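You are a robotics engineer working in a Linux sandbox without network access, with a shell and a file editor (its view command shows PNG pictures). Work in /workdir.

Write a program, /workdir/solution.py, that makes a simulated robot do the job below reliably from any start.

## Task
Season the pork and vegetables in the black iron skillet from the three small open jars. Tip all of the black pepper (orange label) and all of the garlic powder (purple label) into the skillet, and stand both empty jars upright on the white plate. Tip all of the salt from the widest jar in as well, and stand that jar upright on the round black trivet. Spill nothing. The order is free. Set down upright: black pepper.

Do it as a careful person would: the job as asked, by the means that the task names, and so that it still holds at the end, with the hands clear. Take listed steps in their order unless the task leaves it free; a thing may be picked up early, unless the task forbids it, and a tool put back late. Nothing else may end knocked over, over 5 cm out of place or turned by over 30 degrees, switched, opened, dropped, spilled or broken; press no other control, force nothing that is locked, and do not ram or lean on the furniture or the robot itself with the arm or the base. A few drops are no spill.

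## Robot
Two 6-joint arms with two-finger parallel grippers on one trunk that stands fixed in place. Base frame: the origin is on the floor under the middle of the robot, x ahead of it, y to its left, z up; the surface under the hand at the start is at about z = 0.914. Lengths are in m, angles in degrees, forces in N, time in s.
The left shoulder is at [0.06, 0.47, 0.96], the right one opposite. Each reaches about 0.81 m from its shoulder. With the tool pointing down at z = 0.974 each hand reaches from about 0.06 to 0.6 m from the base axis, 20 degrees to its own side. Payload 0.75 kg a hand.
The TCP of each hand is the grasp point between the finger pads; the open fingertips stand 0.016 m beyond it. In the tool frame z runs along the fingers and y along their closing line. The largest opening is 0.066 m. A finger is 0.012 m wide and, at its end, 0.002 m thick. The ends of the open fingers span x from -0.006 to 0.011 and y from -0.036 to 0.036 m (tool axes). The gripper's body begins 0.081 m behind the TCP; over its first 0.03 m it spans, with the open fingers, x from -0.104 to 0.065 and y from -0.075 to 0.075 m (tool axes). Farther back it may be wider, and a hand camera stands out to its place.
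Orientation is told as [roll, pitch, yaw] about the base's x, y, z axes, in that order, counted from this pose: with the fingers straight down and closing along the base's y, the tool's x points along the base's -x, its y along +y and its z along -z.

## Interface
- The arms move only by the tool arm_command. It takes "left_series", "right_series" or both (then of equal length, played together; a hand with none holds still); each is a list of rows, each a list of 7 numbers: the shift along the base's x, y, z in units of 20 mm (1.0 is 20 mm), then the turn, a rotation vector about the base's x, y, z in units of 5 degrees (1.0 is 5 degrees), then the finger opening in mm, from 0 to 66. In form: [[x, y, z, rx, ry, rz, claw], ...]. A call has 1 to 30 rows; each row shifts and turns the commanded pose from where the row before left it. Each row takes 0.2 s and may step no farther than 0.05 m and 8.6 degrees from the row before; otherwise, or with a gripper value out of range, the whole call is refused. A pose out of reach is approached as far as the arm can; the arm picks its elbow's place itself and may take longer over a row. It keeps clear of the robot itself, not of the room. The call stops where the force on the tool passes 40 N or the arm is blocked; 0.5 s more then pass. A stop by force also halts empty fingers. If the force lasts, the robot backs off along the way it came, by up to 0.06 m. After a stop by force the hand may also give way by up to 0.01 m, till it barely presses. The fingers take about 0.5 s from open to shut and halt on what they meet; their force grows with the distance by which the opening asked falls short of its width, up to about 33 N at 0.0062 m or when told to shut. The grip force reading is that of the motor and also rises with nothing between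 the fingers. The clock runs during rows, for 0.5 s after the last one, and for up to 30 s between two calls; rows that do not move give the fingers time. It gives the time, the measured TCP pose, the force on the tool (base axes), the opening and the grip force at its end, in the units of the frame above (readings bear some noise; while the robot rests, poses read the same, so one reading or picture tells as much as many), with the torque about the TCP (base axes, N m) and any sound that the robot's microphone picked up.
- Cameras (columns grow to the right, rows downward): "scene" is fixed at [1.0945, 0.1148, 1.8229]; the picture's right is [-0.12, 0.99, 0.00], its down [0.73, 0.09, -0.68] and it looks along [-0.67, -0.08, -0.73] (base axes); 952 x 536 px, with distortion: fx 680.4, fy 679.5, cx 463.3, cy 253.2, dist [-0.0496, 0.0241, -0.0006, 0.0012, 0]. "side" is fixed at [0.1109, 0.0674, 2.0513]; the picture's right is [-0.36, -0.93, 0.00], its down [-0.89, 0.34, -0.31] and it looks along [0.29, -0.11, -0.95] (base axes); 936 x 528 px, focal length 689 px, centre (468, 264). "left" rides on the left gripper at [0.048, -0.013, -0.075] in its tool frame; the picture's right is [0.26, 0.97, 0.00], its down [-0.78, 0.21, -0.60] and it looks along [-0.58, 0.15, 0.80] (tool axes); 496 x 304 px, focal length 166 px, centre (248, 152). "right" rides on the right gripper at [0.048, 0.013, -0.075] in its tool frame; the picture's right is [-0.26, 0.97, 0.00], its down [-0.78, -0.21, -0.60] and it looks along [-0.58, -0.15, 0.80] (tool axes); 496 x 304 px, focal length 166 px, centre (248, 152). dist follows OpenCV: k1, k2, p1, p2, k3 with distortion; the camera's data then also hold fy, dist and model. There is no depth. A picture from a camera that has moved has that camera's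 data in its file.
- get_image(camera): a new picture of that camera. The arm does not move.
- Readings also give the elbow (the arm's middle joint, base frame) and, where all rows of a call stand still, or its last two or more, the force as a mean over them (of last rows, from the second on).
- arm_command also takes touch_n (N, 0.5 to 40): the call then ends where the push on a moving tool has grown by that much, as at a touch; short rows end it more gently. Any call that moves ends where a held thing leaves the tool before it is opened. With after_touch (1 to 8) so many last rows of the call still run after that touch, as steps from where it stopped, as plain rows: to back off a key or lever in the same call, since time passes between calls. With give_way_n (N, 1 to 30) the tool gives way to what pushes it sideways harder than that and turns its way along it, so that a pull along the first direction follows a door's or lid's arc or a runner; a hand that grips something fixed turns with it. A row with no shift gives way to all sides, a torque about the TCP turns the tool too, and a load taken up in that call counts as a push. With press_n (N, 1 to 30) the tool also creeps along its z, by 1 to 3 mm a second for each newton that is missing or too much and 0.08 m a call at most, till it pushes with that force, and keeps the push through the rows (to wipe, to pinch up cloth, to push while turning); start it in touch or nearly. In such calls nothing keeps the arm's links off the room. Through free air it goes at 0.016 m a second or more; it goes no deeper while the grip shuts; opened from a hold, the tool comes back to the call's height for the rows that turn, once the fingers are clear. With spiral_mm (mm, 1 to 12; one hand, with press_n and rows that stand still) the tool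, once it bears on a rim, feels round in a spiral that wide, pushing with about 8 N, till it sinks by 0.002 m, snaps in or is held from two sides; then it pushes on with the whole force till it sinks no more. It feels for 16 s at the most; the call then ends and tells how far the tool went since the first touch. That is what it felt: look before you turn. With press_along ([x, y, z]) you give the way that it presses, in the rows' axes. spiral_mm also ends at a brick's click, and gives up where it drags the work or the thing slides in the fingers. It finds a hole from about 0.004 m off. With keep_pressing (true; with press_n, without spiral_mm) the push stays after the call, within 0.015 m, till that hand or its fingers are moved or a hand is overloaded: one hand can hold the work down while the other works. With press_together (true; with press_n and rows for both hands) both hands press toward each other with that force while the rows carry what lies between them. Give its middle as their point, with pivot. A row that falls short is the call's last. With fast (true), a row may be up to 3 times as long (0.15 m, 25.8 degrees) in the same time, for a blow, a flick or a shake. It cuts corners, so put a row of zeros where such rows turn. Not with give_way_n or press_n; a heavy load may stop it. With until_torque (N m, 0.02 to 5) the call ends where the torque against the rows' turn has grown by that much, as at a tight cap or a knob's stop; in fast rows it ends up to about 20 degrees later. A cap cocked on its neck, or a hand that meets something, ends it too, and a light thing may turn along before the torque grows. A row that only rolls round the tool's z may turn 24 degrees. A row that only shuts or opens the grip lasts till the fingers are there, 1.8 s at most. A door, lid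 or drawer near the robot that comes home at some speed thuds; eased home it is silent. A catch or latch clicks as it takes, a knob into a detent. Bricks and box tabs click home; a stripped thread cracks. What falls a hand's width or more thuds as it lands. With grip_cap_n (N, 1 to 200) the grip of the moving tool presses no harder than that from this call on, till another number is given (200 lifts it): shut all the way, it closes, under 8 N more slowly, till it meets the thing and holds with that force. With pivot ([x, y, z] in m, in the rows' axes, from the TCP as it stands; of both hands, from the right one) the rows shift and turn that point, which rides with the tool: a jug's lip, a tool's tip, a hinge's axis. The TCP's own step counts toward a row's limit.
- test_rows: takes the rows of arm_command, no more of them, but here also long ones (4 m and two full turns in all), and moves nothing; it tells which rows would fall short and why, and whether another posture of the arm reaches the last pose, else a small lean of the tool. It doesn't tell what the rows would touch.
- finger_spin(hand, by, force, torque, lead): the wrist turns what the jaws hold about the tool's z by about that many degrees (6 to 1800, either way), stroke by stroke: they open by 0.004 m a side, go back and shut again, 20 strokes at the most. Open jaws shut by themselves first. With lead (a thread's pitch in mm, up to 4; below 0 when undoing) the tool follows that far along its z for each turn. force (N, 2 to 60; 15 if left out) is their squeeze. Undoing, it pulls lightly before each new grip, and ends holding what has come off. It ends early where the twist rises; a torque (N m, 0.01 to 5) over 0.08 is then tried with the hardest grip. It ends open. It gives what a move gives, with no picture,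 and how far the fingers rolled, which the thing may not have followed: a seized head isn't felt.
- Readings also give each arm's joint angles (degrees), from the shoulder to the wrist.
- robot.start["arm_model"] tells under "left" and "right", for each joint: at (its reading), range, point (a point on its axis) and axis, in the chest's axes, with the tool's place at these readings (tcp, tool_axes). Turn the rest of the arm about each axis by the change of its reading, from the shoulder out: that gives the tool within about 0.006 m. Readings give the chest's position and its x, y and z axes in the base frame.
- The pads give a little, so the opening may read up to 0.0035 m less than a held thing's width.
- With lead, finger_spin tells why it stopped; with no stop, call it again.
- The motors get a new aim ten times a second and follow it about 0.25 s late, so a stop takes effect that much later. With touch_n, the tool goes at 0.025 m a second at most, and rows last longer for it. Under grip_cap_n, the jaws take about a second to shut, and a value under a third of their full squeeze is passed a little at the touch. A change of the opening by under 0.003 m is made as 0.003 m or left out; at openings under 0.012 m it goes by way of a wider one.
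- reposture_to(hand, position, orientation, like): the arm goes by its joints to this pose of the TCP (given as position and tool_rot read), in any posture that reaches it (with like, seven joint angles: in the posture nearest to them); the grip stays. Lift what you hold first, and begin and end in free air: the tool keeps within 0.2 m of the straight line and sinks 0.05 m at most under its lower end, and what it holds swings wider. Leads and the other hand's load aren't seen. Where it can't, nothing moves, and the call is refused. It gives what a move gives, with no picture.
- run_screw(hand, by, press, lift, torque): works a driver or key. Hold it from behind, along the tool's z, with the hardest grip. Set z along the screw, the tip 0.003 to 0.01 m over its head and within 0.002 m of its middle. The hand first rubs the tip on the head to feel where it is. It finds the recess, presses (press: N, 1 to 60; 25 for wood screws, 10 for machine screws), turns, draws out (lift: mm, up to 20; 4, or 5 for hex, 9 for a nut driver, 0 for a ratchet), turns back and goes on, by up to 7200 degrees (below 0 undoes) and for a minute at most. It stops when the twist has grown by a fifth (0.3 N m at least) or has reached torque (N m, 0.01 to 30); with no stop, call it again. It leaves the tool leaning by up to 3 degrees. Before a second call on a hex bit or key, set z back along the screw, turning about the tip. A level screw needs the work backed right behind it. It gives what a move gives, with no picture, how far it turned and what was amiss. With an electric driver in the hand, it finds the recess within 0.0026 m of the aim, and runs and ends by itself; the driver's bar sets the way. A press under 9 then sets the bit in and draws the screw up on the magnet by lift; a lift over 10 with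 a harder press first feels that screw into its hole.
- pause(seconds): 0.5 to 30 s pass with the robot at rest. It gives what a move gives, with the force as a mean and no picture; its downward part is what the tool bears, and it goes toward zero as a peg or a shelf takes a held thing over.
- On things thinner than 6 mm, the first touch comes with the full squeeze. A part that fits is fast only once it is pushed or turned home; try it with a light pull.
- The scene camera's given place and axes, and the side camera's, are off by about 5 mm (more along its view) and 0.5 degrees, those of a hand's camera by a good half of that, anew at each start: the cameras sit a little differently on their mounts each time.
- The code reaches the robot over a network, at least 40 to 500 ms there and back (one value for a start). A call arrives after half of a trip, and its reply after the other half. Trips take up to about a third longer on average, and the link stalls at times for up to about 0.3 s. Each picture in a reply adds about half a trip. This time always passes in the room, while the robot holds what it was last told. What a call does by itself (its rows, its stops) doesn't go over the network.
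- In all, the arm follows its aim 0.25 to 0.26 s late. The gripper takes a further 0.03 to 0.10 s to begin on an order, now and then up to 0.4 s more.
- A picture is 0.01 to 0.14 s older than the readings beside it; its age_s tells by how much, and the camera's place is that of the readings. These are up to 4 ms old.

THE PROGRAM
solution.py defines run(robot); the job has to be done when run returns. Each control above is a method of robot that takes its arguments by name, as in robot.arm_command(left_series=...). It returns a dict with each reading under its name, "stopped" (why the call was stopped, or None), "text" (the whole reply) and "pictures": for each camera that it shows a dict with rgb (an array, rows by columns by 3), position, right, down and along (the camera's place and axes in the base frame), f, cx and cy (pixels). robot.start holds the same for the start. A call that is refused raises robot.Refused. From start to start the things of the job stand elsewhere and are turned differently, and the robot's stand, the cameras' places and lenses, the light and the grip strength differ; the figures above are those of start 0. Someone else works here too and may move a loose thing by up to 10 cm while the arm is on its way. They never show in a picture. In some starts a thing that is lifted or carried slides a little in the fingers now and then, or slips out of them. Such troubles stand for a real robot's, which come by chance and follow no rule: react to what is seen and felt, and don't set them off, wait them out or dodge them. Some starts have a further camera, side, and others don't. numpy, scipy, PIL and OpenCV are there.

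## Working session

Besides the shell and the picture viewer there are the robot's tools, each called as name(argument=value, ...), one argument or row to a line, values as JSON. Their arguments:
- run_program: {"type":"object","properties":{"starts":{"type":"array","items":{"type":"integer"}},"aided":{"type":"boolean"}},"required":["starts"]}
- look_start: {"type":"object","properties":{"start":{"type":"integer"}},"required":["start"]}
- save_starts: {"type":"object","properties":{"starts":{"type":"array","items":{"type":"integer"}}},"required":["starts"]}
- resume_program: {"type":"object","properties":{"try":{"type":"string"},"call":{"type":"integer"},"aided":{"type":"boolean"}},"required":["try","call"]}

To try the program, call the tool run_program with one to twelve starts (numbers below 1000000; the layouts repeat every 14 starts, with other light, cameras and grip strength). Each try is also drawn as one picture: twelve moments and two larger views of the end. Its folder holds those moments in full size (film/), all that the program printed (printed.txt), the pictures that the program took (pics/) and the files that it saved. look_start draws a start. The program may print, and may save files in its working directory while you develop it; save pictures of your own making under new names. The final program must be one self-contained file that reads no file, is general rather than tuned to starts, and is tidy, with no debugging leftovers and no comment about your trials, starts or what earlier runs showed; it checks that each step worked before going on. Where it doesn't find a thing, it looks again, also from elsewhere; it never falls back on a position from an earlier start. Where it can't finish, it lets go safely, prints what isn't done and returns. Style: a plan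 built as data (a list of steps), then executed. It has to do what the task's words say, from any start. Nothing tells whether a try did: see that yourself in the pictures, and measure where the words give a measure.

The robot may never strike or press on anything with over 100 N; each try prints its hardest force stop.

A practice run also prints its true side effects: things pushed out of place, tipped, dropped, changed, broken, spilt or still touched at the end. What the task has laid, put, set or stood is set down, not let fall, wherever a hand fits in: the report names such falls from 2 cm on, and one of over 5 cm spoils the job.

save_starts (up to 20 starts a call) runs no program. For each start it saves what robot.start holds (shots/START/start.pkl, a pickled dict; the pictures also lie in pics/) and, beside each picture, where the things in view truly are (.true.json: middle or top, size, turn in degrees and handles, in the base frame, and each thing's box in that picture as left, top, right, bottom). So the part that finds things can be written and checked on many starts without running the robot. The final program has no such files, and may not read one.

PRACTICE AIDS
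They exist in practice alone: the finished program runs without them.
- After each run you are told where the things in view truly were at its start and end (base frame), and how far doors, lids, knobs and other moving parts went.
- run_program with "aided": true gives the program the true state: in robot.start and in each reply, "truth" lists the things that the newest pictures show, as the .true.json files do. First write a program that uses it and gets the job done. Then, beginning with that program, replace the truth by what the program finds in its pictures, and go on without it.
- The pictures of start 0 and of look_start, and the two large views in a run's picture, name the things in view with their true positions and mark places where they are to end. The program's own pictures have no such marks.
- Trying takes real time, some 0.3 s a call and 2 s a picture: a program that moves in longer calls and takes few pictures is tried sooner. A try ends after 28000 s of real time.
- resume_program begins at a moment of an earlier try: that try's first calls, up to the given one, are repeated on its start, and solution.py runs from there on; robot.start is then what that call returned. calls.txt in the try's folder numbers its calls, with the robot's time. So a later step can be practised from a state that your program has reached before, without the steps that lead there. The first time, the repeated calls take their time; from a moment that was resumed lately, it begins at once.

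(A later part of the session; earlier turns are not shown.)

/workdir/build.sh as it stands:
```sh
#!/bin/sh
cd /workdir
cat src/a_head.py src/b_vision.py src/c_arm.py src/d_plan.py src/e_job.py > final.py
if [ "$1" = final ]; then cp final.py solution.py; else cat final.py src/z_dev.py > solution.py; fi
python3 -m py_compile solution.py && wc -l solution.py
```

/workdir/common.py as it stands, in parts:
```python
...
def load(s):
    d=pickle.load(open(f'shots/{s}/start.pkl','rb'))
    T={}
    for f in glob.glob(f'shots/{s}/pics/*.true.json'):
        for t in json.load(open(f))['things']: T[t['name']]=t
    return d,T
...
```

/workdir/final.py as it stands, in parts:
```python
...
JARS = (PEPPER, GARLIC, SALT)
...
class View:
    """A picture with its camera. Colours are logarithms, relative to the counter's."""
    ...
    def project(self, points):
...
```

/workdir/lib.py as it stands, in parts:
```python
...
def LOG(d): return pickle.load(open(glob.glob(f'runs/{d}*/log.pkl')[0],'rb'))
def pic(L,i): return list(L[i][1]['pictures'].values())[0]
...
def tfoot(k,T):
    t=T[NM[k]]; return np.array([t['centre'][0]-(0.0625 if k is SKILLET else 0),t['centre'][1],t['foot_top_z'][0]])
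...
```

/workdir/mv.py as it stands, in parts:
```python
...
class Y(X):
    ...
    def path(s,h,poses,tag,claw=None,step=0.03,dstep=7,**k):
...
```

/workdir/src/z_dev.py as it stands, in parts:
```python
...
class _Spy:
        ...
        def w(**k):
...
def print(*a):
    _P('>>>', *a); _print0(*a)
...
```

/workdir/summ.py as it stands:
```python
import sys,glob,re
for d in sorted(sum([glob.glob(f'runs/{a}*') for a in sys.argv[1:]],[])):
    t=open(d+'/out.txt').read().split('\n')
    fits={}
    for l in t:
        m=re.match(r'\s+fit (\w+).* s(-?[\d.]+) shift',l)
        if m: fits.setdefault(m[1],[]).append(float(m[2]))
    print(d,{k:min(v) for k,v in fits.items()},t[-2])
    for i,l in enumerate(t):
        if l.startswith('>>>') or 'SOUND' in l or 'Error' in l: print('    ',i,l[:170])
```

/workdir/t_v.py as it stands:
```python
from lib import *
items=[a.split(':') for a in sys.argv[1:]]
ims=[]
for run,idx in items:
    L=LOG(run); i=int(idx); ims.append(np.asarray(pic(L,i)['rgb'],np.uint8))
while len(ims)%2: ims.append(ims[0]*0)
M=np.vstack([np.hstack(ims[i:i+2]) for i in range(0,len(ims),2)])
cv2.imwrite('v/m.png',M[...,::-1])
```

```bash
cd /workdir; python3 summ.py 010 | cut -c1-190; n=$(grep -n 'slipped' runs/010_start142/out.txt | head -1 | cut -d: -f1); sed -n "$((n-22)),$((n+75))p" runs/010_start142/out.txt | cut -c1-170
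```

```text
runs/010_start1005 {'black': 0.46, 'skillet': 0.76, 'plate': 0.61, 'garlic': 0.62, 'salt': 0.43, 'trivet': 0.67} cpu 52.149975923
     296 >>> All three jars are emptied and stand in place.
runs/010_start142 {'garlic': 0.0, 'black': 0.47, 'skillet': 0.68, 'plate': 0.81, 'salt': 0.69, 'trivet': 0.7} cpu 122.17915253800001
     25 >>> take, garlic powder jar: the garlic powder jar slipped out of the fingers
     41 >>> take, garlic powder jar: the hand camera does not see the garlic powder jar in its place
     56 >>> take, garlic powder jar: the garlic powder jar is not where it was
     91 >>> take, garlic powder jar: the left arm was stopped: stopped in row 10 (left hand): the force on the tool passed its limit at 54 N (the readings are from after the stop
     107 >>> take, garlic powder jar: the left arm was stopped: stopped in row 11 (left hand): the force on the tool passed its limit at 48 N (the readings are from after the stop
     123 >>> take, garlic powder jar: the left arm was stopped: stopped in row 11 (left hand): the force on the tool passed its limit at 54 N (the readings are from after the stop
     139 >>> take, garlic powder jar: the left arm was stopped: stopped in row 10 (left hand): the force on the tool passed its limit at 40 N (the readings are from after the stop
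     155 >>> take, garlic powder jar: the left arm was stopped: stopped in row 10 (left hand): the force on the tool passed its limit at 40 N (the readings are from after the stop
     163 >>> take, garlic powder jar: the left arm fell short of its goal
     382 >>> Not done: the garlic powder jar is not emptied; the garlic powder jar does not stand on the plate
runs/010_start2019 {'black': 0.49, 'skillet': 0.66, 'plate': 0.59, 'garlic': 0.49, 'salt': 0.4, 'trivet': 0.67} cpu 54.419386039
     281 >>> All three jars are emptied and stand in place.
runs/010_start250003 {'garlic': 0.53, 'skillet': 0.75, 'plate': 0.75, 'black': 0.49, 'salt': 0.54, 'trivet': 0.69} cpu 57.978929457999996
     287 >>> All three jars are emptied and stand in place.
runs/010_start27 {'garlic': 0.46, 'skillet': 0.71, 'plate': 0.55, 'black': 0.39, 'salt': 0.65, 'trivet': 0.6} cpu 66.666306229
     287 >>> All three jars are emptied and stand in place.
runs/010_start30002 {'garlic': 0.56, 'skillet': 0.75, 'plate': 0.7, 'black': 0.51, 'salt': 0.49, 'trivet': 0.55} cpu 68.066295734
     282 >>> All three jars are emptied and stand in place.
runs/010_start41207 {'garlic': 0.54, 'skillet': 0.64, 'plate': 0.73, 'black': 0.4, 'salt': 0.19, 'trivet': 0.75} cpu 61.639461661000006
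     286 >>> All three jars are emptied and stand in place.
runs/010_start480011 {'garlic': 0.51, 'skillet': 0.71, 'plate': 0.52, 'black': 0.45, 'salt': 0.39, 'trivet': 0.7} cpu 59.705879451
     206 >>> take, salt jar: the salt jar slipped out of the fingers
     319 >>> All three jars are emptied and stand in place.
runs/010_start612345 {'garlic': 0.54, 'skillet': 0.76, 'plate': 0.45, 'black': 0.4, 'salt': 0.51, 'trivet': 0.52} cpu 56.597551433
     287 >>> All three jars are emptied and stand in place.
runs/010_start830018 {'garlic': 0.58, 'skillet': 0.75, 'plate': 0.6, 'black': 0.49, 'salt': 0.64, 'trivet': 0.61} cpu 53.804579312
     274 >>> All three jars are emptied and stand in place.
4 plan/align_cameras/fixed_views pic side
5 take/need/update_map/fixed_views pic scene
6 take/need/update_map/fixed_views pic side
7 take/hover/swing/follow t26.4 l 30 d [ 229.5 -106.4  -50.2] at [0.5271 0.3657 1.1026] F [-17.3, 2.3, -8.5] w 0.066 
8 take/hover/swing/follow t31.2 l 19 d [ 93.5 -59.  -37.9] at [0.6211 0.306  1.063 ] F [-22.4, 3.4, -8.0] w 0.066 
9 take/hover/need_unmoved/update_map/fixed_views pic scene
10 take/hover/need_unmoved/update_map/fixed_views pic side
11 take/hover/look pic left
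      locate garlic powder jar [0.6533 0.2745 0.914 ] err [-1. -2.  0.]
      fit garlic powder jar s0.49 shift [ 1.6 -0.1 -5.7] err [ 0.9 -2.5 -5.7]
12 take/move/follow t41.6 l 6 d [ -7.6   8.3 -58.4] at [0.6142 0.3124 1.0106] F [3.2, 0.1, 5.3] w 0.066 
13 take/sight/look pic left
      fit garlic powder jar s0.75 shift [0.5 3.1 5. ] err [ 1.4  0.6 -0.8]
14 take/move/follow t43.7 l 2 d [ 17.1 -10.7  -4.2] at [0.6282 0.3034 1.0003] F [-18.8, 2.8, -4.1] w 0.066 
15 take/sight/look pic left
      fit garlic powder jar s0.69 shift [ 0.2 -0.4 -0.8] err [ 1.6  0.1 -1.5]
16 take/move/follow t47.1 l 8 d [ 28.  -27.6 -49.8] at [0.6559 0.277  0.949 ] F [-20.4, 5.2, -1.1] w 0.066 
17 take/sight/look pic left
      fit garlic powder jar s0.78 shift [0.  0.9 0.8] err [ 1.6  1.1 -0.8]
18 take/set_claw t50.1 l 5 d [0. 0. 0.] at [0.6569 0.2753 0.9505] F [-5.7, 0.7, 2.3] w 0.0369 
19 take/rise/move/follow t53.1 l 12 d [ -3.6   3.8 119.1] at [0.6567 0.277  1.0116] F [-10.9, 1.9, -4.0] w 0.0 stopped in row 8 (left hand): the held thing left the tool;
      TRUE garlic powder jar [0.622, 0.323, 0.934] tilt 90
>>> take, garlic powder jar: the garlic powder jar slipped out of the fingers
20 recover/set_claw t55.5 l 3 d [0. 0. 0.] at [0.6567 0.277  1.0116] F [1.1, -0.1, 0.3] w 0.066 
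21 recover/rise/move/follow t57.8 l 7 d [-13.    3.8  81. ] at [0.6472 0.2788 1.0739] F [-3.1, -0.4, -9.6] w 0.066 
22 take/need/update_map/fixed_views pic scene
23 take/need/update_map/fixed_views pic side
      locate garlic powder jar [0.6513 0.2768 0.914 ] err [ 29. -46.   7.]
24 take/hover/swing/follow t63.2 l 6 d [-28.5  27.4  -5.1] at [0.6208 0.3057 1.0774] F [25.6, -4.1, 8.7] w 0.066 
25 take/hover/need_unmoved/update_map/fixed_views pic scene
26 take/hover/need_unmoved/update_map/fixed_views pic side
      locate garlic powder jar [0.6513 0.2768 0.914 ] err [ 29. -46.   7.]
27 take/hover/look pic left
      locate garlic powder jar [0.6393 0.2968 0.914 ] err [ 17. -26.   7.]
      fit garlic powder jar s0.05 shift [ -2.5   3.1 -21.2] err [ 14.7 -23.1 -14.2]
28 take/move/follow t72.7 l 4 d [-19.   27.7 -60. ] at [0.5991 0.3332 1.0192] F [21.0, -2.4, 3.0] w 0.066 
29 take/sight/look pic left
      fit garlic powder jar s0.03 shift [-7.7 14.   9.5] err [  9.5 -12.2  16.5]
>>> take, garlic powder jar: the hand camera does not see the garlic powder jar in its place
30 recover/rise/move/follow t75.7 l 6 d [ 1.5  0.3 57.6] at [0.6009 0.3341 1.0721] F [-1.5, -1.0, -9.4] w 0.066 
31 take/need/update_map/fixed_views pic scene
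32 take/need/update_map/fixed_views pic side
      locate garlic powder jar [0.6513 0.2768 0.914 ] err [ 29. -46.   7.]
33 take/hover/swing/follow t85.8 l 30 d [  4.  -15.4 -29.1] at [0.6013 0.3213 1.0631] F [-20.4, 3.6, -9.3] w 0.066 
34 take/hover/swing/follow t92.8 l 30 d [  3.3 -24.   -0.4] at [0.6058 0.2974 1.0625] F [-18.0, 7.8, -8.7] w 0.066 
35 take/hover/swing/follow t99.8 l 30 d [  3.6 -19.7  11.9] at [0.612  0.2767 1.0685] F [14.4, -6.2, 7.4] w 0.066 
36 take/hover/swing/follow t102.1 l 7 d [ 0.4 -2.9  2.2] at [0.6125 0.2732 1.0704] F [10.8, -5.1, 5.8] w 0.066 
37 take/hover/need_unmoved/update_map/fixed_views pic scene
38 take/hover/need_unmoved/update_map/fixed_views pic side
      locate garlic powder jar None err None
      locate garlic powder jar None err None
39 take/hover/look pic left
      locate garlic powder jar None err None
>>> take, garlic powder jar: the garlic powder jar is not where it was
40 take/need/update_map/fixed_views pic scene
41 take/need/update_map/fixed_views pic side
      locate garlic powder jar None err None
42 take/need/park/follow t126.0 l 30 d [-179.6  162.8   72.6] at [0.4375 0.4354 1.1481] F [15.3, -3.2, 8.4] w 0.066 
43 take/need/park/follow t131.3 l 22 d [-140.4   36.3   23.1] at [0.2962 0.4731 1.1775] F [11.9, -0.3, 9.6] w 0.066 
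44 take/need/update_map/fixed_views pic scene
45 take/need/update_map/fixed_views pic side
      locate garlic powder jar None err None
46 take/need/swing/follow t144.1 l 30 d [  64.7 -117.8  -14.4] at [0.3574 0.3541 1.1594] F [8.3, -4.8, 8.9] w 0.066 
47 take/need/swing/follow t148.9 l 19 d [ -3.9 -88.9   8.2] at [0.354  0.2634 1.1662] F [8.7, -8.5, 9.5] w 0.066 
48 take/need/look pic left
      locate garlic powder jar None err None
49 take/need/swing/follow t157.2 l 14 d [ 64.8 205.8   3.8] at [0.4184 0.4691 1.1707] F [7.5, -2.4, 5.1] w 0.066 
50 take/need/look pic left
      locate garlic powder jar None err None
51 take/need/swing/follow t164.9 l 14 d [169.7  -1.   -9.9] at [0.5856 0.4699 1.1603] F [-20.2, 2.4, -14.3] w 0.066 
52 take/need/look pic left
      locate garlic powder jar None err None
53 take/need/swing/follow t172.2 l 14 d [-107.6 -295.4   21.4] at [0.4843 0.1698 1.17  ] F [14.5, -13.3, 10.1] w 0.066 
54 take/need/look pic left
      locate garlic powder jar [ 0.768 -0.168  0.914] err [ 146. -491.    7.]
55 take/need/park/follow t184.3 l 30 d [-84.9 230.6 -10.4] at [0.3997 0.4027 1.1708] F [13.3, -5.0, 9.5] w 0.066 
56 take/need/park/follow t189.5 l 21 d [-99.9  66.5  -5.3] at [0.2995 0.4726 1.1709] F [11.9, -0.5, 8.9] w 0.066 
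57 take/hover/swing/follow t196.5 l 30 d [ 203.4 -160.3  112.5] at [0.5018 0.3108 1.276 ] F [8.1, -3.6, 9.3] w 0.066 
58 take/hover/swing/follow t203.5 l 30 d [ -48.2 -180.4 -311.2] at [0.4496 0.133  0.9748] F [2.9, -2.8, 6.4] w 0.066 
59 take/hover/swing/follow t204.9 l 1 d [-4.3  0.1 -8.2] at [0.4448 0.1331 0.9653] F [-1.2, 2.4, 1.0] w 0.066 
60 take/hover/need_unmoved/update_map/fixed_views pic scene
61 take/hover/need_unmoved/update_map/fixed_views pic side
      locate garlic powder jar [ 0.768 -0.166  0.914] err [ 146. -489.    7.]
62 take/hover/look pic left
      locate garlic powder jar [ 0.768 -0.168  0.914] err [ 146. -491.    7.]
      fit garlic powder jar s0.00 shift [ 105.2 -127.1  -23.5] err [ 251.2 -618.1  -16.5]
63 take/move/follow t213.2 l 30 d [-99.6 105.8 -75. ] at [0.2817 0.3034 0.8718] F [6.5, -10.2, -3.0] w 0.066 
64 take/move/follow t216.1 l 17 d [ 202.8 -204.2   58.4] at [0.3677 0.215  0.9016] F [-5.5, 0.9, 5.1] w 0.066 stopped in row 10 (left hand): the force on the tool passed 
>>> take, garlic powder jar: the left arm was stopped: stopped in row 10 (left hand): the force on the tool passed its limit at 54 N (the readings are from after the stop
65 recover/rise/move/follow t221.0 l 20 d [-32.4  16.8 178.7] at [0.337  0.2307 1.0707] F [1.3, -0.1, -10.0] w 0.066 
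66 take/need/update_map/fixed_views pic scene
67 take/need/update_map/fixed_views pic side
      locate garlic powder jar [ 0.768 -0.166  0.914] err [ 146. -489.    7.]
68 take/hover/swing/follow t231.5 l 30 d [ 126.  -107.9  228.1] at [0.4657 0.121  1.3052] F [-13.2, 16.1, -22.6] w 0.066 
69 take/hover/swing/follow t238.4 l 30 d [  21.9  -24.3 -237.2] at [0.4881 0.0946 1.053 ] F [12.8, -16.1, 3.1] w 0.066 
70 take/hover/swing/follow t241.6 l 11 d [ -32.2   29.7 -103. ] at [0.4537 0.1292 0.9537] F [11.9, -13.1, -0.7] w 0.066 
71 take/hover/need_unmoved/update_map/fixed_views pic scene
72 take/hover/need_unmoved/update_map/fixed_views pic side
```

```bash
cd /workdir; python3 t_v.py 010_start142:27 010_start142:29; python3 - <<'E'
from lib import *
L=LOG('010_start142')
print(L[19][1]['text'][:900])
print([x for x in L[22][1]['truth'] if 'garlic' in x['name']])
a=cv2.imread('v/m.png')
cr=[]
for i in (44,45):
    v=View(pic(L,i)); c=v.project(np.array([0.622,0.323,0.934])).astype(int)
    x0=max(c[0]-62,0); y0=max(c[1]-38,0)
    im=np.asarray(pic(L,i)['rgb'],np.uint8)[y0:y0+76,x0:x0+124,::-1]
    cr.append(cv2.resize(im,(496,304),interpolation=cv2.INTER_CUBIC))
cv2.imwrite('v/m.png',np.vstack([a,np.hstack(cr)]))
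E
```

```text
t: 53.1
left_position: [0.6567, 0.277, 1.0116]
left_tool_rot: [0.0, 40.0, 136.1]
left_contact_force: [-10.9, 1.9, -4.0]
left_moment: [-0.01, -0.26, 0.14]
left_width: 0.0
left_grasp_force: 25.8
left_joint angles: [11.7, 33.5, 0.0, 58.9, 24.9, 54.8, 139.2]
left_elbow: [0.2709, 0.4259, 1.1771]
right_position: [0.3001, -0.4698, 1.1578]
right_tool_rot: [0.0, 0.5, -0.2]
right_contact_force: [1.2, -0.4, 0.5]
right_moment: [-0.02, -0.02, 0.02]
right_width: 0.066
right_grasp_force: 0.1
right_joint angles: [0.0, -19.3, 0.0, 90.9, 0.0, 108.9, 0.1]
right_elbow: [0.017, -0.4699, 1.2631]
left joints allow a turn about the tool's z of: [310.0, -30.0]
chest position: [-0.0001, 0.0, 0.96]
chest axes: [[1.0, 0.0, 0.0], [0.0, 1.0, 0.0], [0.0, 0.0, 1.0]]
stopped in row 8 (left hand): the held thing left the tool; the commanded pose is now the measured one
[{'name': 'garlic powder jar', 'centre': [0.622, 0.323, 0.934], 'size': [0.04, 0.04, 0.086], 'yaw': 40.0, 'tilt': 90, 'foot_top_z': [0.907, 0.961]}]
```

View /workdir/v/m.png

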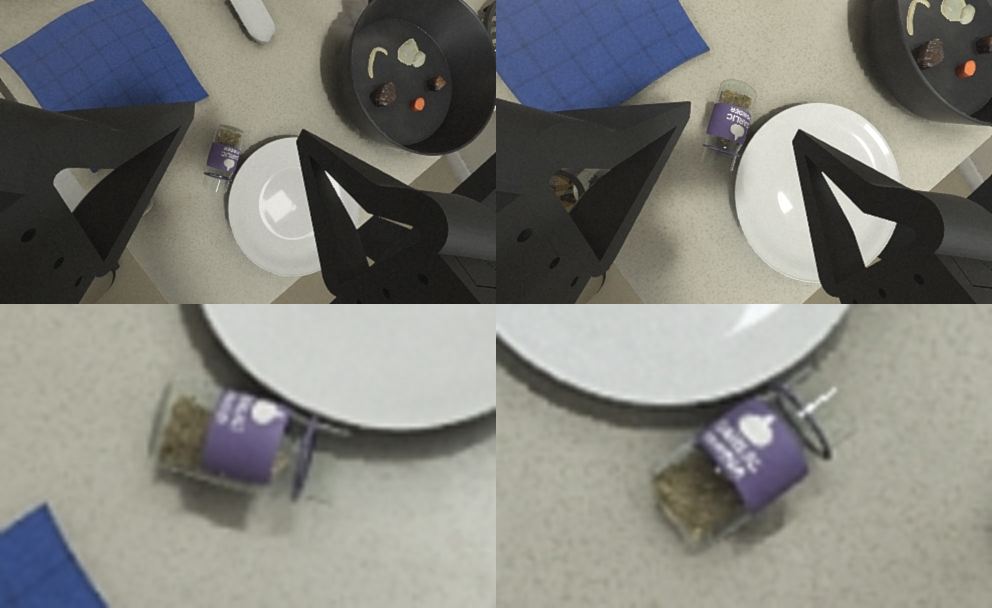

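```bash
cd /workdir; for d in runs/00[5-9]* runs/010*; do grep -H -B3 -E '>>> .*(slipped|slid)' $d/out.txt | grep -v -E 'fit |pic ' | sed 's/out.txt//; s/runs.//' | cut -c1-200; done; python3 - <<'E'
from lib import *
for s in (1,3,8,11,7):
    d,T=load(s); print(s,{k.name:np.round(tfoot(k,T),3).tolist()[:2] for k in JARS})
E
```

```text
007_start1/-112 tip/swing/follow t206.9 r 16 d [-147.5  233.6    0.9] at [ 0.5254 -0.0261  1.0746] F [26.8, 20.3, 7.2] w 0.0448 
007_start1/-      TRUE coarse salt jar [0.528, -0.022, 1.03] tilt 4
007_start1/:>>> tip salt jar: the salt jar slipped out of the fingers
007_start3/-108 take/set_claw t213.8 r 5 d [0. 0. 0.] at [ 0.6501 -0.3522  0.9683] F [-13.8, -0.5, -0.1] w 0.052 
007_start3/-109 take/rise/move/follow t217.3 r 13 d [ -4.1  -0.2 128.2] at [ 0.6519 -0.352   1.0552] F [-4.6, -0.5, -3.5] w 0.0 stopped in row 12 (right hand): the held thing left the tool; the comman
007_start3/-      TRUE coarse salt jar [0.654, -0.348, 0.954] tilt 0
007_start3/:>>> take salt jar: the salt jar slipped out of the fingers
007_start8/-104 take/set_claw t220.9 r 5 d [0. 0. 0.] at [ 0.5315 -0.168   0.9551] F [-8.0, -4.4, 0.5] w 0.0514 
007_start8/-105 take/rise/move/follow t224.4 r 13 d [ -3.8  -1.7 139.4] at [ 0.5332 -0.1663  1.0519] F [3.1, 2.0, 1.9] w 0.0 stopped in row 11 (right hand): the held thing left the tool; the commanded
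007_start8/-      TRUE coarse salt jar [0.54, -0.16, 0.954] tilt 0
007_start8/:>>> take salt jar: the salt jar slipped out of the fingers
008_start1/-59 take/set_claw t107.2 l 5 d [0. 0. 0.] at [0.6973 0.4026 0.955 ] F [-17.0, -0.5, -0.1] w 0.0367 
008_start1/-60 take/rise/move/follow t110.6 l 13 d [-18.4   4.2 137.6] at [0.6875 0.4051 1.0494] F [-7.6, -0.4, -4.4] w 0.0 stopped in row 12 (left hand): the held thing left the tool; the commanded p
008_start1/-      TRUE black pepper jar [0.686, 0.405, 0.957] tilt 0
008_start1/:>>> take, black pepper jar: the black pepper jar slipped out of the fingers
010_start142/-18 take/set_claw t50.1 l 5 d [0. 0. 0.] at [0.6569 0.2753 0.9505] F [-5.7, 0.7, 2.3] w 0.0369 
010_start142/-19 take/rise/move/follow t53.1 l 12 d [ -3.6   3.8 119.1] at [0.6567 0.277  1.0116] F [-10.9, 1.9, -4.0] w 0.0 stopped in row 8 (left hand): the held thing left the tool; the commanded p
010_start142/-      TRUE garlic powder jar [0.622, 0.323, 0.934] tilt 90
010_start142/:>>> take, garlic powder jar: the garlic powder jar slipped out of the fingers
010_start480011/-133 take/set_claw t237.7 r 5 d [0. 0. 0.] at [ 0.6197 -0.2333  0.9405] F [-19.1, -10.3, 0.3] w 0.0521 
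010_start480011/-134 take/rise/move/follow t241.4 r 14 d [ -0.3  -0.3 134.3] at [ 0.6243 -0.2333  1.0429] F [-2.2, -1.9, -1.0] w 0.0 stopped in row 13 (right hand): the held thing left the tool; the c
010_start480011/-      TRUE coarse salt jar [0.627, -0.227, 0.954] tilt 0
010_start480011/:>>> take, salt jar: the salt jar slipped out of the fingers
1 {'black pepper jar': [0.694, 0.401], 'garlic powder jar': [0.698, 0.223], 'salt jar': [0.706, -0.247]}
3 {'black pepper jar': [0.65, 0.345], 'garlic powder jar': [0.659, 0.227], 'salt jar': [0.651, -0.351]}
8 {'black pepper jar': [0.6, 0.289], 'garlic powder jar': [0.611, 0.202], 'salt jar': [0.537, -0.173]}
11 {'black pepper jar': [0.592, 0.291], 'garlic powder jar': [0.599, 0.145], 'salt jar': [0.61, -0.337]}
7 {'black pepper jar': [0.655, 0.422], 'garlic powder jar': [0.662, 0.185], 'salt jar': [0.618, -0.225]}
```

```bash
cd /workdir; sed -n 17,21p runs/010_start142/calls.txt | cut -c1-400; python3 - <<'E'
from lib import *
L=LOG('010_start142')
print(L[18][1].keys())
print(L[18][1]['text'][:300])
E
python3 t_v.py 010_start142:17 010_start480011:132
```

```text
17 47.6 s get_image
18 50.1 s arm_command
19 53.1 s arm_command
20 55.5 s arm_command
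21 57.8 s arm_command
dict_keys(['stopped', 'text', 't', 'left_position', 'left_tool_rot', 'left_contact_force', 'left_mean force', 'left_moment', 'left_width', 'left_grasp_force', 'left_joint angles', 'left_elbow', 'right_position', 'right_tool_rot', 'right_contact_force', 'right_mean force', 'right_moment', 'right_width', 'right_grasp_force', 'right_joint angles', 'right_elbow', "left joints allow a turn about the tool's z of", 'chest position', 'chest axes', 'truth', 'pictures'])
t: 50.1
left_position: [0.6569, 0.2753, 0.9505]
left_tool_rot: [-0.5, 40.5, 135.4]
left_contact_force: [-5.7, 0.7, 2.3]
left_mean force: [-10.78, 2.45, 1.44]
left_moment: [0.15, 0.43, -0.27]
left_width: 0.0369
left_grasp_force: 33.2
left_joint angles: [11.8, 35.3, 0.0, 67.8, 29.3, 44.8, 132.2]
left_
```

View /workdir/v/m.png

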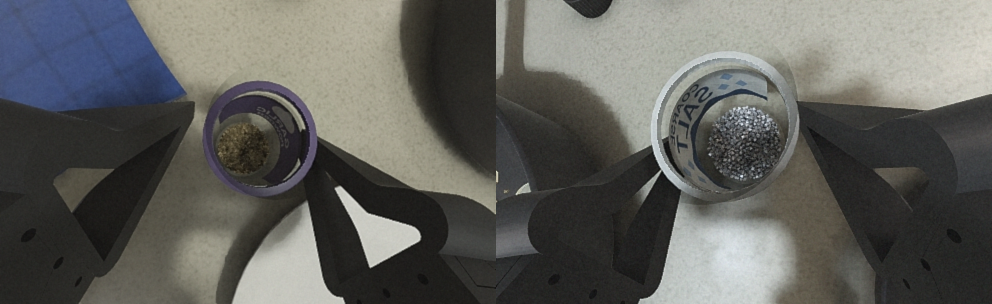

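```bash
cd /workdir; cat > solution.py <<'E'
def run(robot):
    for i in range(10):
        r = robot.arm_command(left_series=[[-0.015, 0.015, 0.5, 0, 0, 0, 0]])
        t = [x for x in r['truth'] if 'garlic powder jar' in x['name']]
        print(r['t'], r['left_position'], r['left_width'], r['left_grasp_force'], t and (t[0]['centre'], t[0].get('tilt')), r['stopped'])
E
```

```text
(no output)
```

resume_program(
  try="010_start142",
  call=18,
  aided=true,
)

```text
start 142: the program ran to its end; ended at 62 s after 10 calls; force stops 0; side effects: garlic jar is still touched; picture: runs/011_start142/film.png
truly, at the start (base frame, m): coarse salt jar middle [0.65, -0.267, 0.954], turned -102.0 degrees; iron skillet middle [0.623, 0.0, 0.945], turned 0.0 degrees; trivet middle [0.489, -0.276, 0.923], turned 77.0 degrees; garlic powder jar middle [0.654, 0.277, 0.957], turned 4.0 degrees; side plate middle [0.504, 0.274, 0.924], turned 83.0 degrees; black pepper jar middle [0.638, 0.452, 0.957], turned 164.0 degrees; oven mode dial middle [0.367, -0.63, 0.812], turned to 0.0 degrees (shut 0.0, open 270.0); rice glass middle [0.54, -0.75, 0.96], turned -90.0 degrees
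truly, at the end (base frame, m): coarse salt jar middle [0.65, -0.267, 0.954], turned -102.0 degrees; iron skillet middle [0.623, 0.0, 0.945], turned 0.0 degrees; trivet middle [0.489, -0.276, 0.923], turned 77.0 degrees; garlic powder jar middle [0.652, 0.282, 1.016], turned 5.0 degrees; side plate middle [0.504, 0.274, 0.924], turned 83.0 degrees; black pepper jar middle [0.638, 0.452, 0.957], turned 164.0 degrees; pot holder middle [0.803, 0.383, 0.917], its own corners [[0.702, 0.475, 0.917], [0.71, 0.288, 0.917], [0.897, 0.294, 0.917], [0.89, 0.481, 0.917]], 100% lying open; spoon rest middle [0.84, 0.16, 0.928], turned -2.0 degrees; smoked pork chunk middle [0.559, 0.047, 0.928], turned -90.0 degrees; onion sliver middle [0.611, 0.019, 0.923], turned -90.0 degrees; carrot slice middle [0.51, 0.0, 0.925], turned -90.0 degrees; onion piece middle [0.589, -0.046, 0.922], turned -90.0 degrees; onion piece middle [0.571, -0.054, 0.925], turned -83.0 degrees; mouldy onion middle [0.982, 0.408, 0.949], turned -62.0 degrees; smoked pork chunk middle [0.521, -0.051, 0.928], turned -90.0 degrees; oven mode dial middle [0.367, -0.63, 0.812], turned to 0.0 degrees (shut 0.0, open 270.0)
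truly, parts that move: oven mode dial turns from 0 (shut) to 270 (open) degrees: 0 at the start, 0 to 0 on the way, 0 at the end
51.2 [0.6558, 0.2755, 0.9513] 0.0369 33.3 ([0.653, 0.277, 0.958], 0) None
52.4 [0.6561, 0.2753, 0.9564] 0.0369 33.5 ([0.654, 0.277, 0.963], 1) None
53.6 [0.6563, 0.2756, 0.9624] 0.0369 32.8 ([0.654, 0.277, 0.969], 1) None
54.7 [0.6569, 0.2754, 0.9703] 0.038 0.3 ([0.652, 0.28, 0.967], 12) None
55.9 [0.6564, 0.2757, 0.9759] 0.0343 33.1 ([0.65, 0.282, 0.964], 17) None
57.0 [0.6571, 0.2757, 0.984] 0.0343 33.1 ([0.65, 0.282, 0.973], 17) None
58.2 [0.6581, 0.2755, 0.9947] 0.0343 33.1 ([0.651, 0.282, 0.983], 17) None
59.4 [0.6582, 0.2761, 1.0043] 0.0343 33.6 ([0.651, 0.282, 0.993], 17) None
60.6 [0.659, 0.276, 1.017] 0.0343 33.3 ([0.652, 0.282, 1.006], 17) None
61.8 [0.6588, 0.2761, 1.0273] 0.0343 32.7 ([0.652, 0.282, 1.016], 17) None
```

```bash
cd /workdir; ./build.sh; cat > t_slide.py <<'E'
from lib import *
import re
for d in sorted(sum([glob.glob(f'runs/{a}*') for a in sys.argv[1:]],[])):
    if not os.path.exists(d+'/out.txt'): continue
    t=open(d+'/out.txt').read().split('\n'); G=[]; cur=None
    for l in t:
        m=re.search(r' w ([\d.]+)',l)
        if 'take/set_claw' in l or 'close_on/set_claw' in l: cur={'w0':float(m[1]),'w':[],'h':[],'tilt':[]}; G.append(cur)
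        elif 'set_claw' in l: cur=None
        elif cur is not None:
            if m: cur['w'].append(float(m[1])); tag=l.split()[1]
            m=re.search(r'grip ok height ([\d.-]+) true ([\w.-]+) foot \[\s*([\d.-]+)\s+\S+\s+([\d.-]+)',l)
            if m: cur['h'].append((round(float(m[3])),round(float(m[4]))))
            m=re.search(r'TRUE .*tilt (\d+)',l)
            if m and tag.startswith('stand'): cur['tilt'].append(int(m[1]))
    print(d[5:],' | '.join('%.1f %s t%s'%((min(g['w'])-g['w0'])*1000,np.ptp(g['h'],axis=0) if g['h'] else '',g['tilt'][-3:-2]) for g in G if g['w']))
E
python3 t_slide.py 008 009 010
```

```text
1194 solution.py
008_start1 -0.7  t[2] | -36.7  t[] | 0.0  t[1] | -0.3  t[4]
008_start10 0.0  t[1] | -0.2  t[0] | 0.0  t[1]
008_start11 0.0  t[4] | -0.2  t[0] | 0.0  t[0]
008_start3 0.0  t[0] | -0.6  t[3] | -0.8  t[2]
008_start6 -0.3  t[1] | 0.0  t[1] | -0.3  t[2]
008_start7 0.0  t[1] | 0.0  t[1] | -0.4  t[0]
008_start8 0.0  t[2] | 0.0  t[0] | 0.0  t[1]
008_start9 -0.3  t[1] | 0.0  t[2] | -0.6  t[0]
009_start12 -0.2 [7 3] t[5] | 0.0 [3 4] t[0] | -0.7 [3 1] t[0]
009_start13 0.0 [1 1] t[0] | -0.4 [0 0] t[2] | 0.0 [1 7] t[2]
009_start14 0.0 [1 0] t[1] | -0.1 [2 1] t[1] | -0.1 [0 0] t[0]
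009_start16 0.0 [1 1] t[0] | 0.0 [2 2] t[0] | -0.2 [1 1] t[1]
010_start1005 0.0 [7 4] t[1] | 0.0 [0 1] t[1] | 0.0 [0 5] t[0]
010_start142 -36.9  t[] | 0.0 [1 1] t[0] | -0.5 [4 1] t[2]
010_start2019 0.0 [3 4] t[2] | -0.4 [3 2] t[1] | 0.0 [0 4] t[1]
010_start250003 0.0 [1 0] t[0] | 0.0 [1 4] t[1] | -0.3 [0 4] t[0]
010_start27 0.0 [0 1] t[1] | 0.0 [1 0] t[1] | -0.2 [0 0] t[0]
010_start30002 0.0 [1 2] t[3] | 0.0 [6 4] t[8] | 0.0 [0 8] t[1]
010_start41207 0.0 [1 1] t[1] | 0.0 [2 1] t[2] | -0.3 [2 1] t[3]
010_start480011 -0.4 [1 2] t[1] | 0.0 [1 0] t[1] | -52.1  t[] | -0.3 [2 0] t[2]
010_start612345 0.0 [2 1] t[0] | -0.4 [0 1] t[0] | 0.0 [0 0] t[0]
010_start830018 0.0 [1 2] t[1] | -0.2 [1 2] t[1] | 0.0 [1 2] t[1]
```

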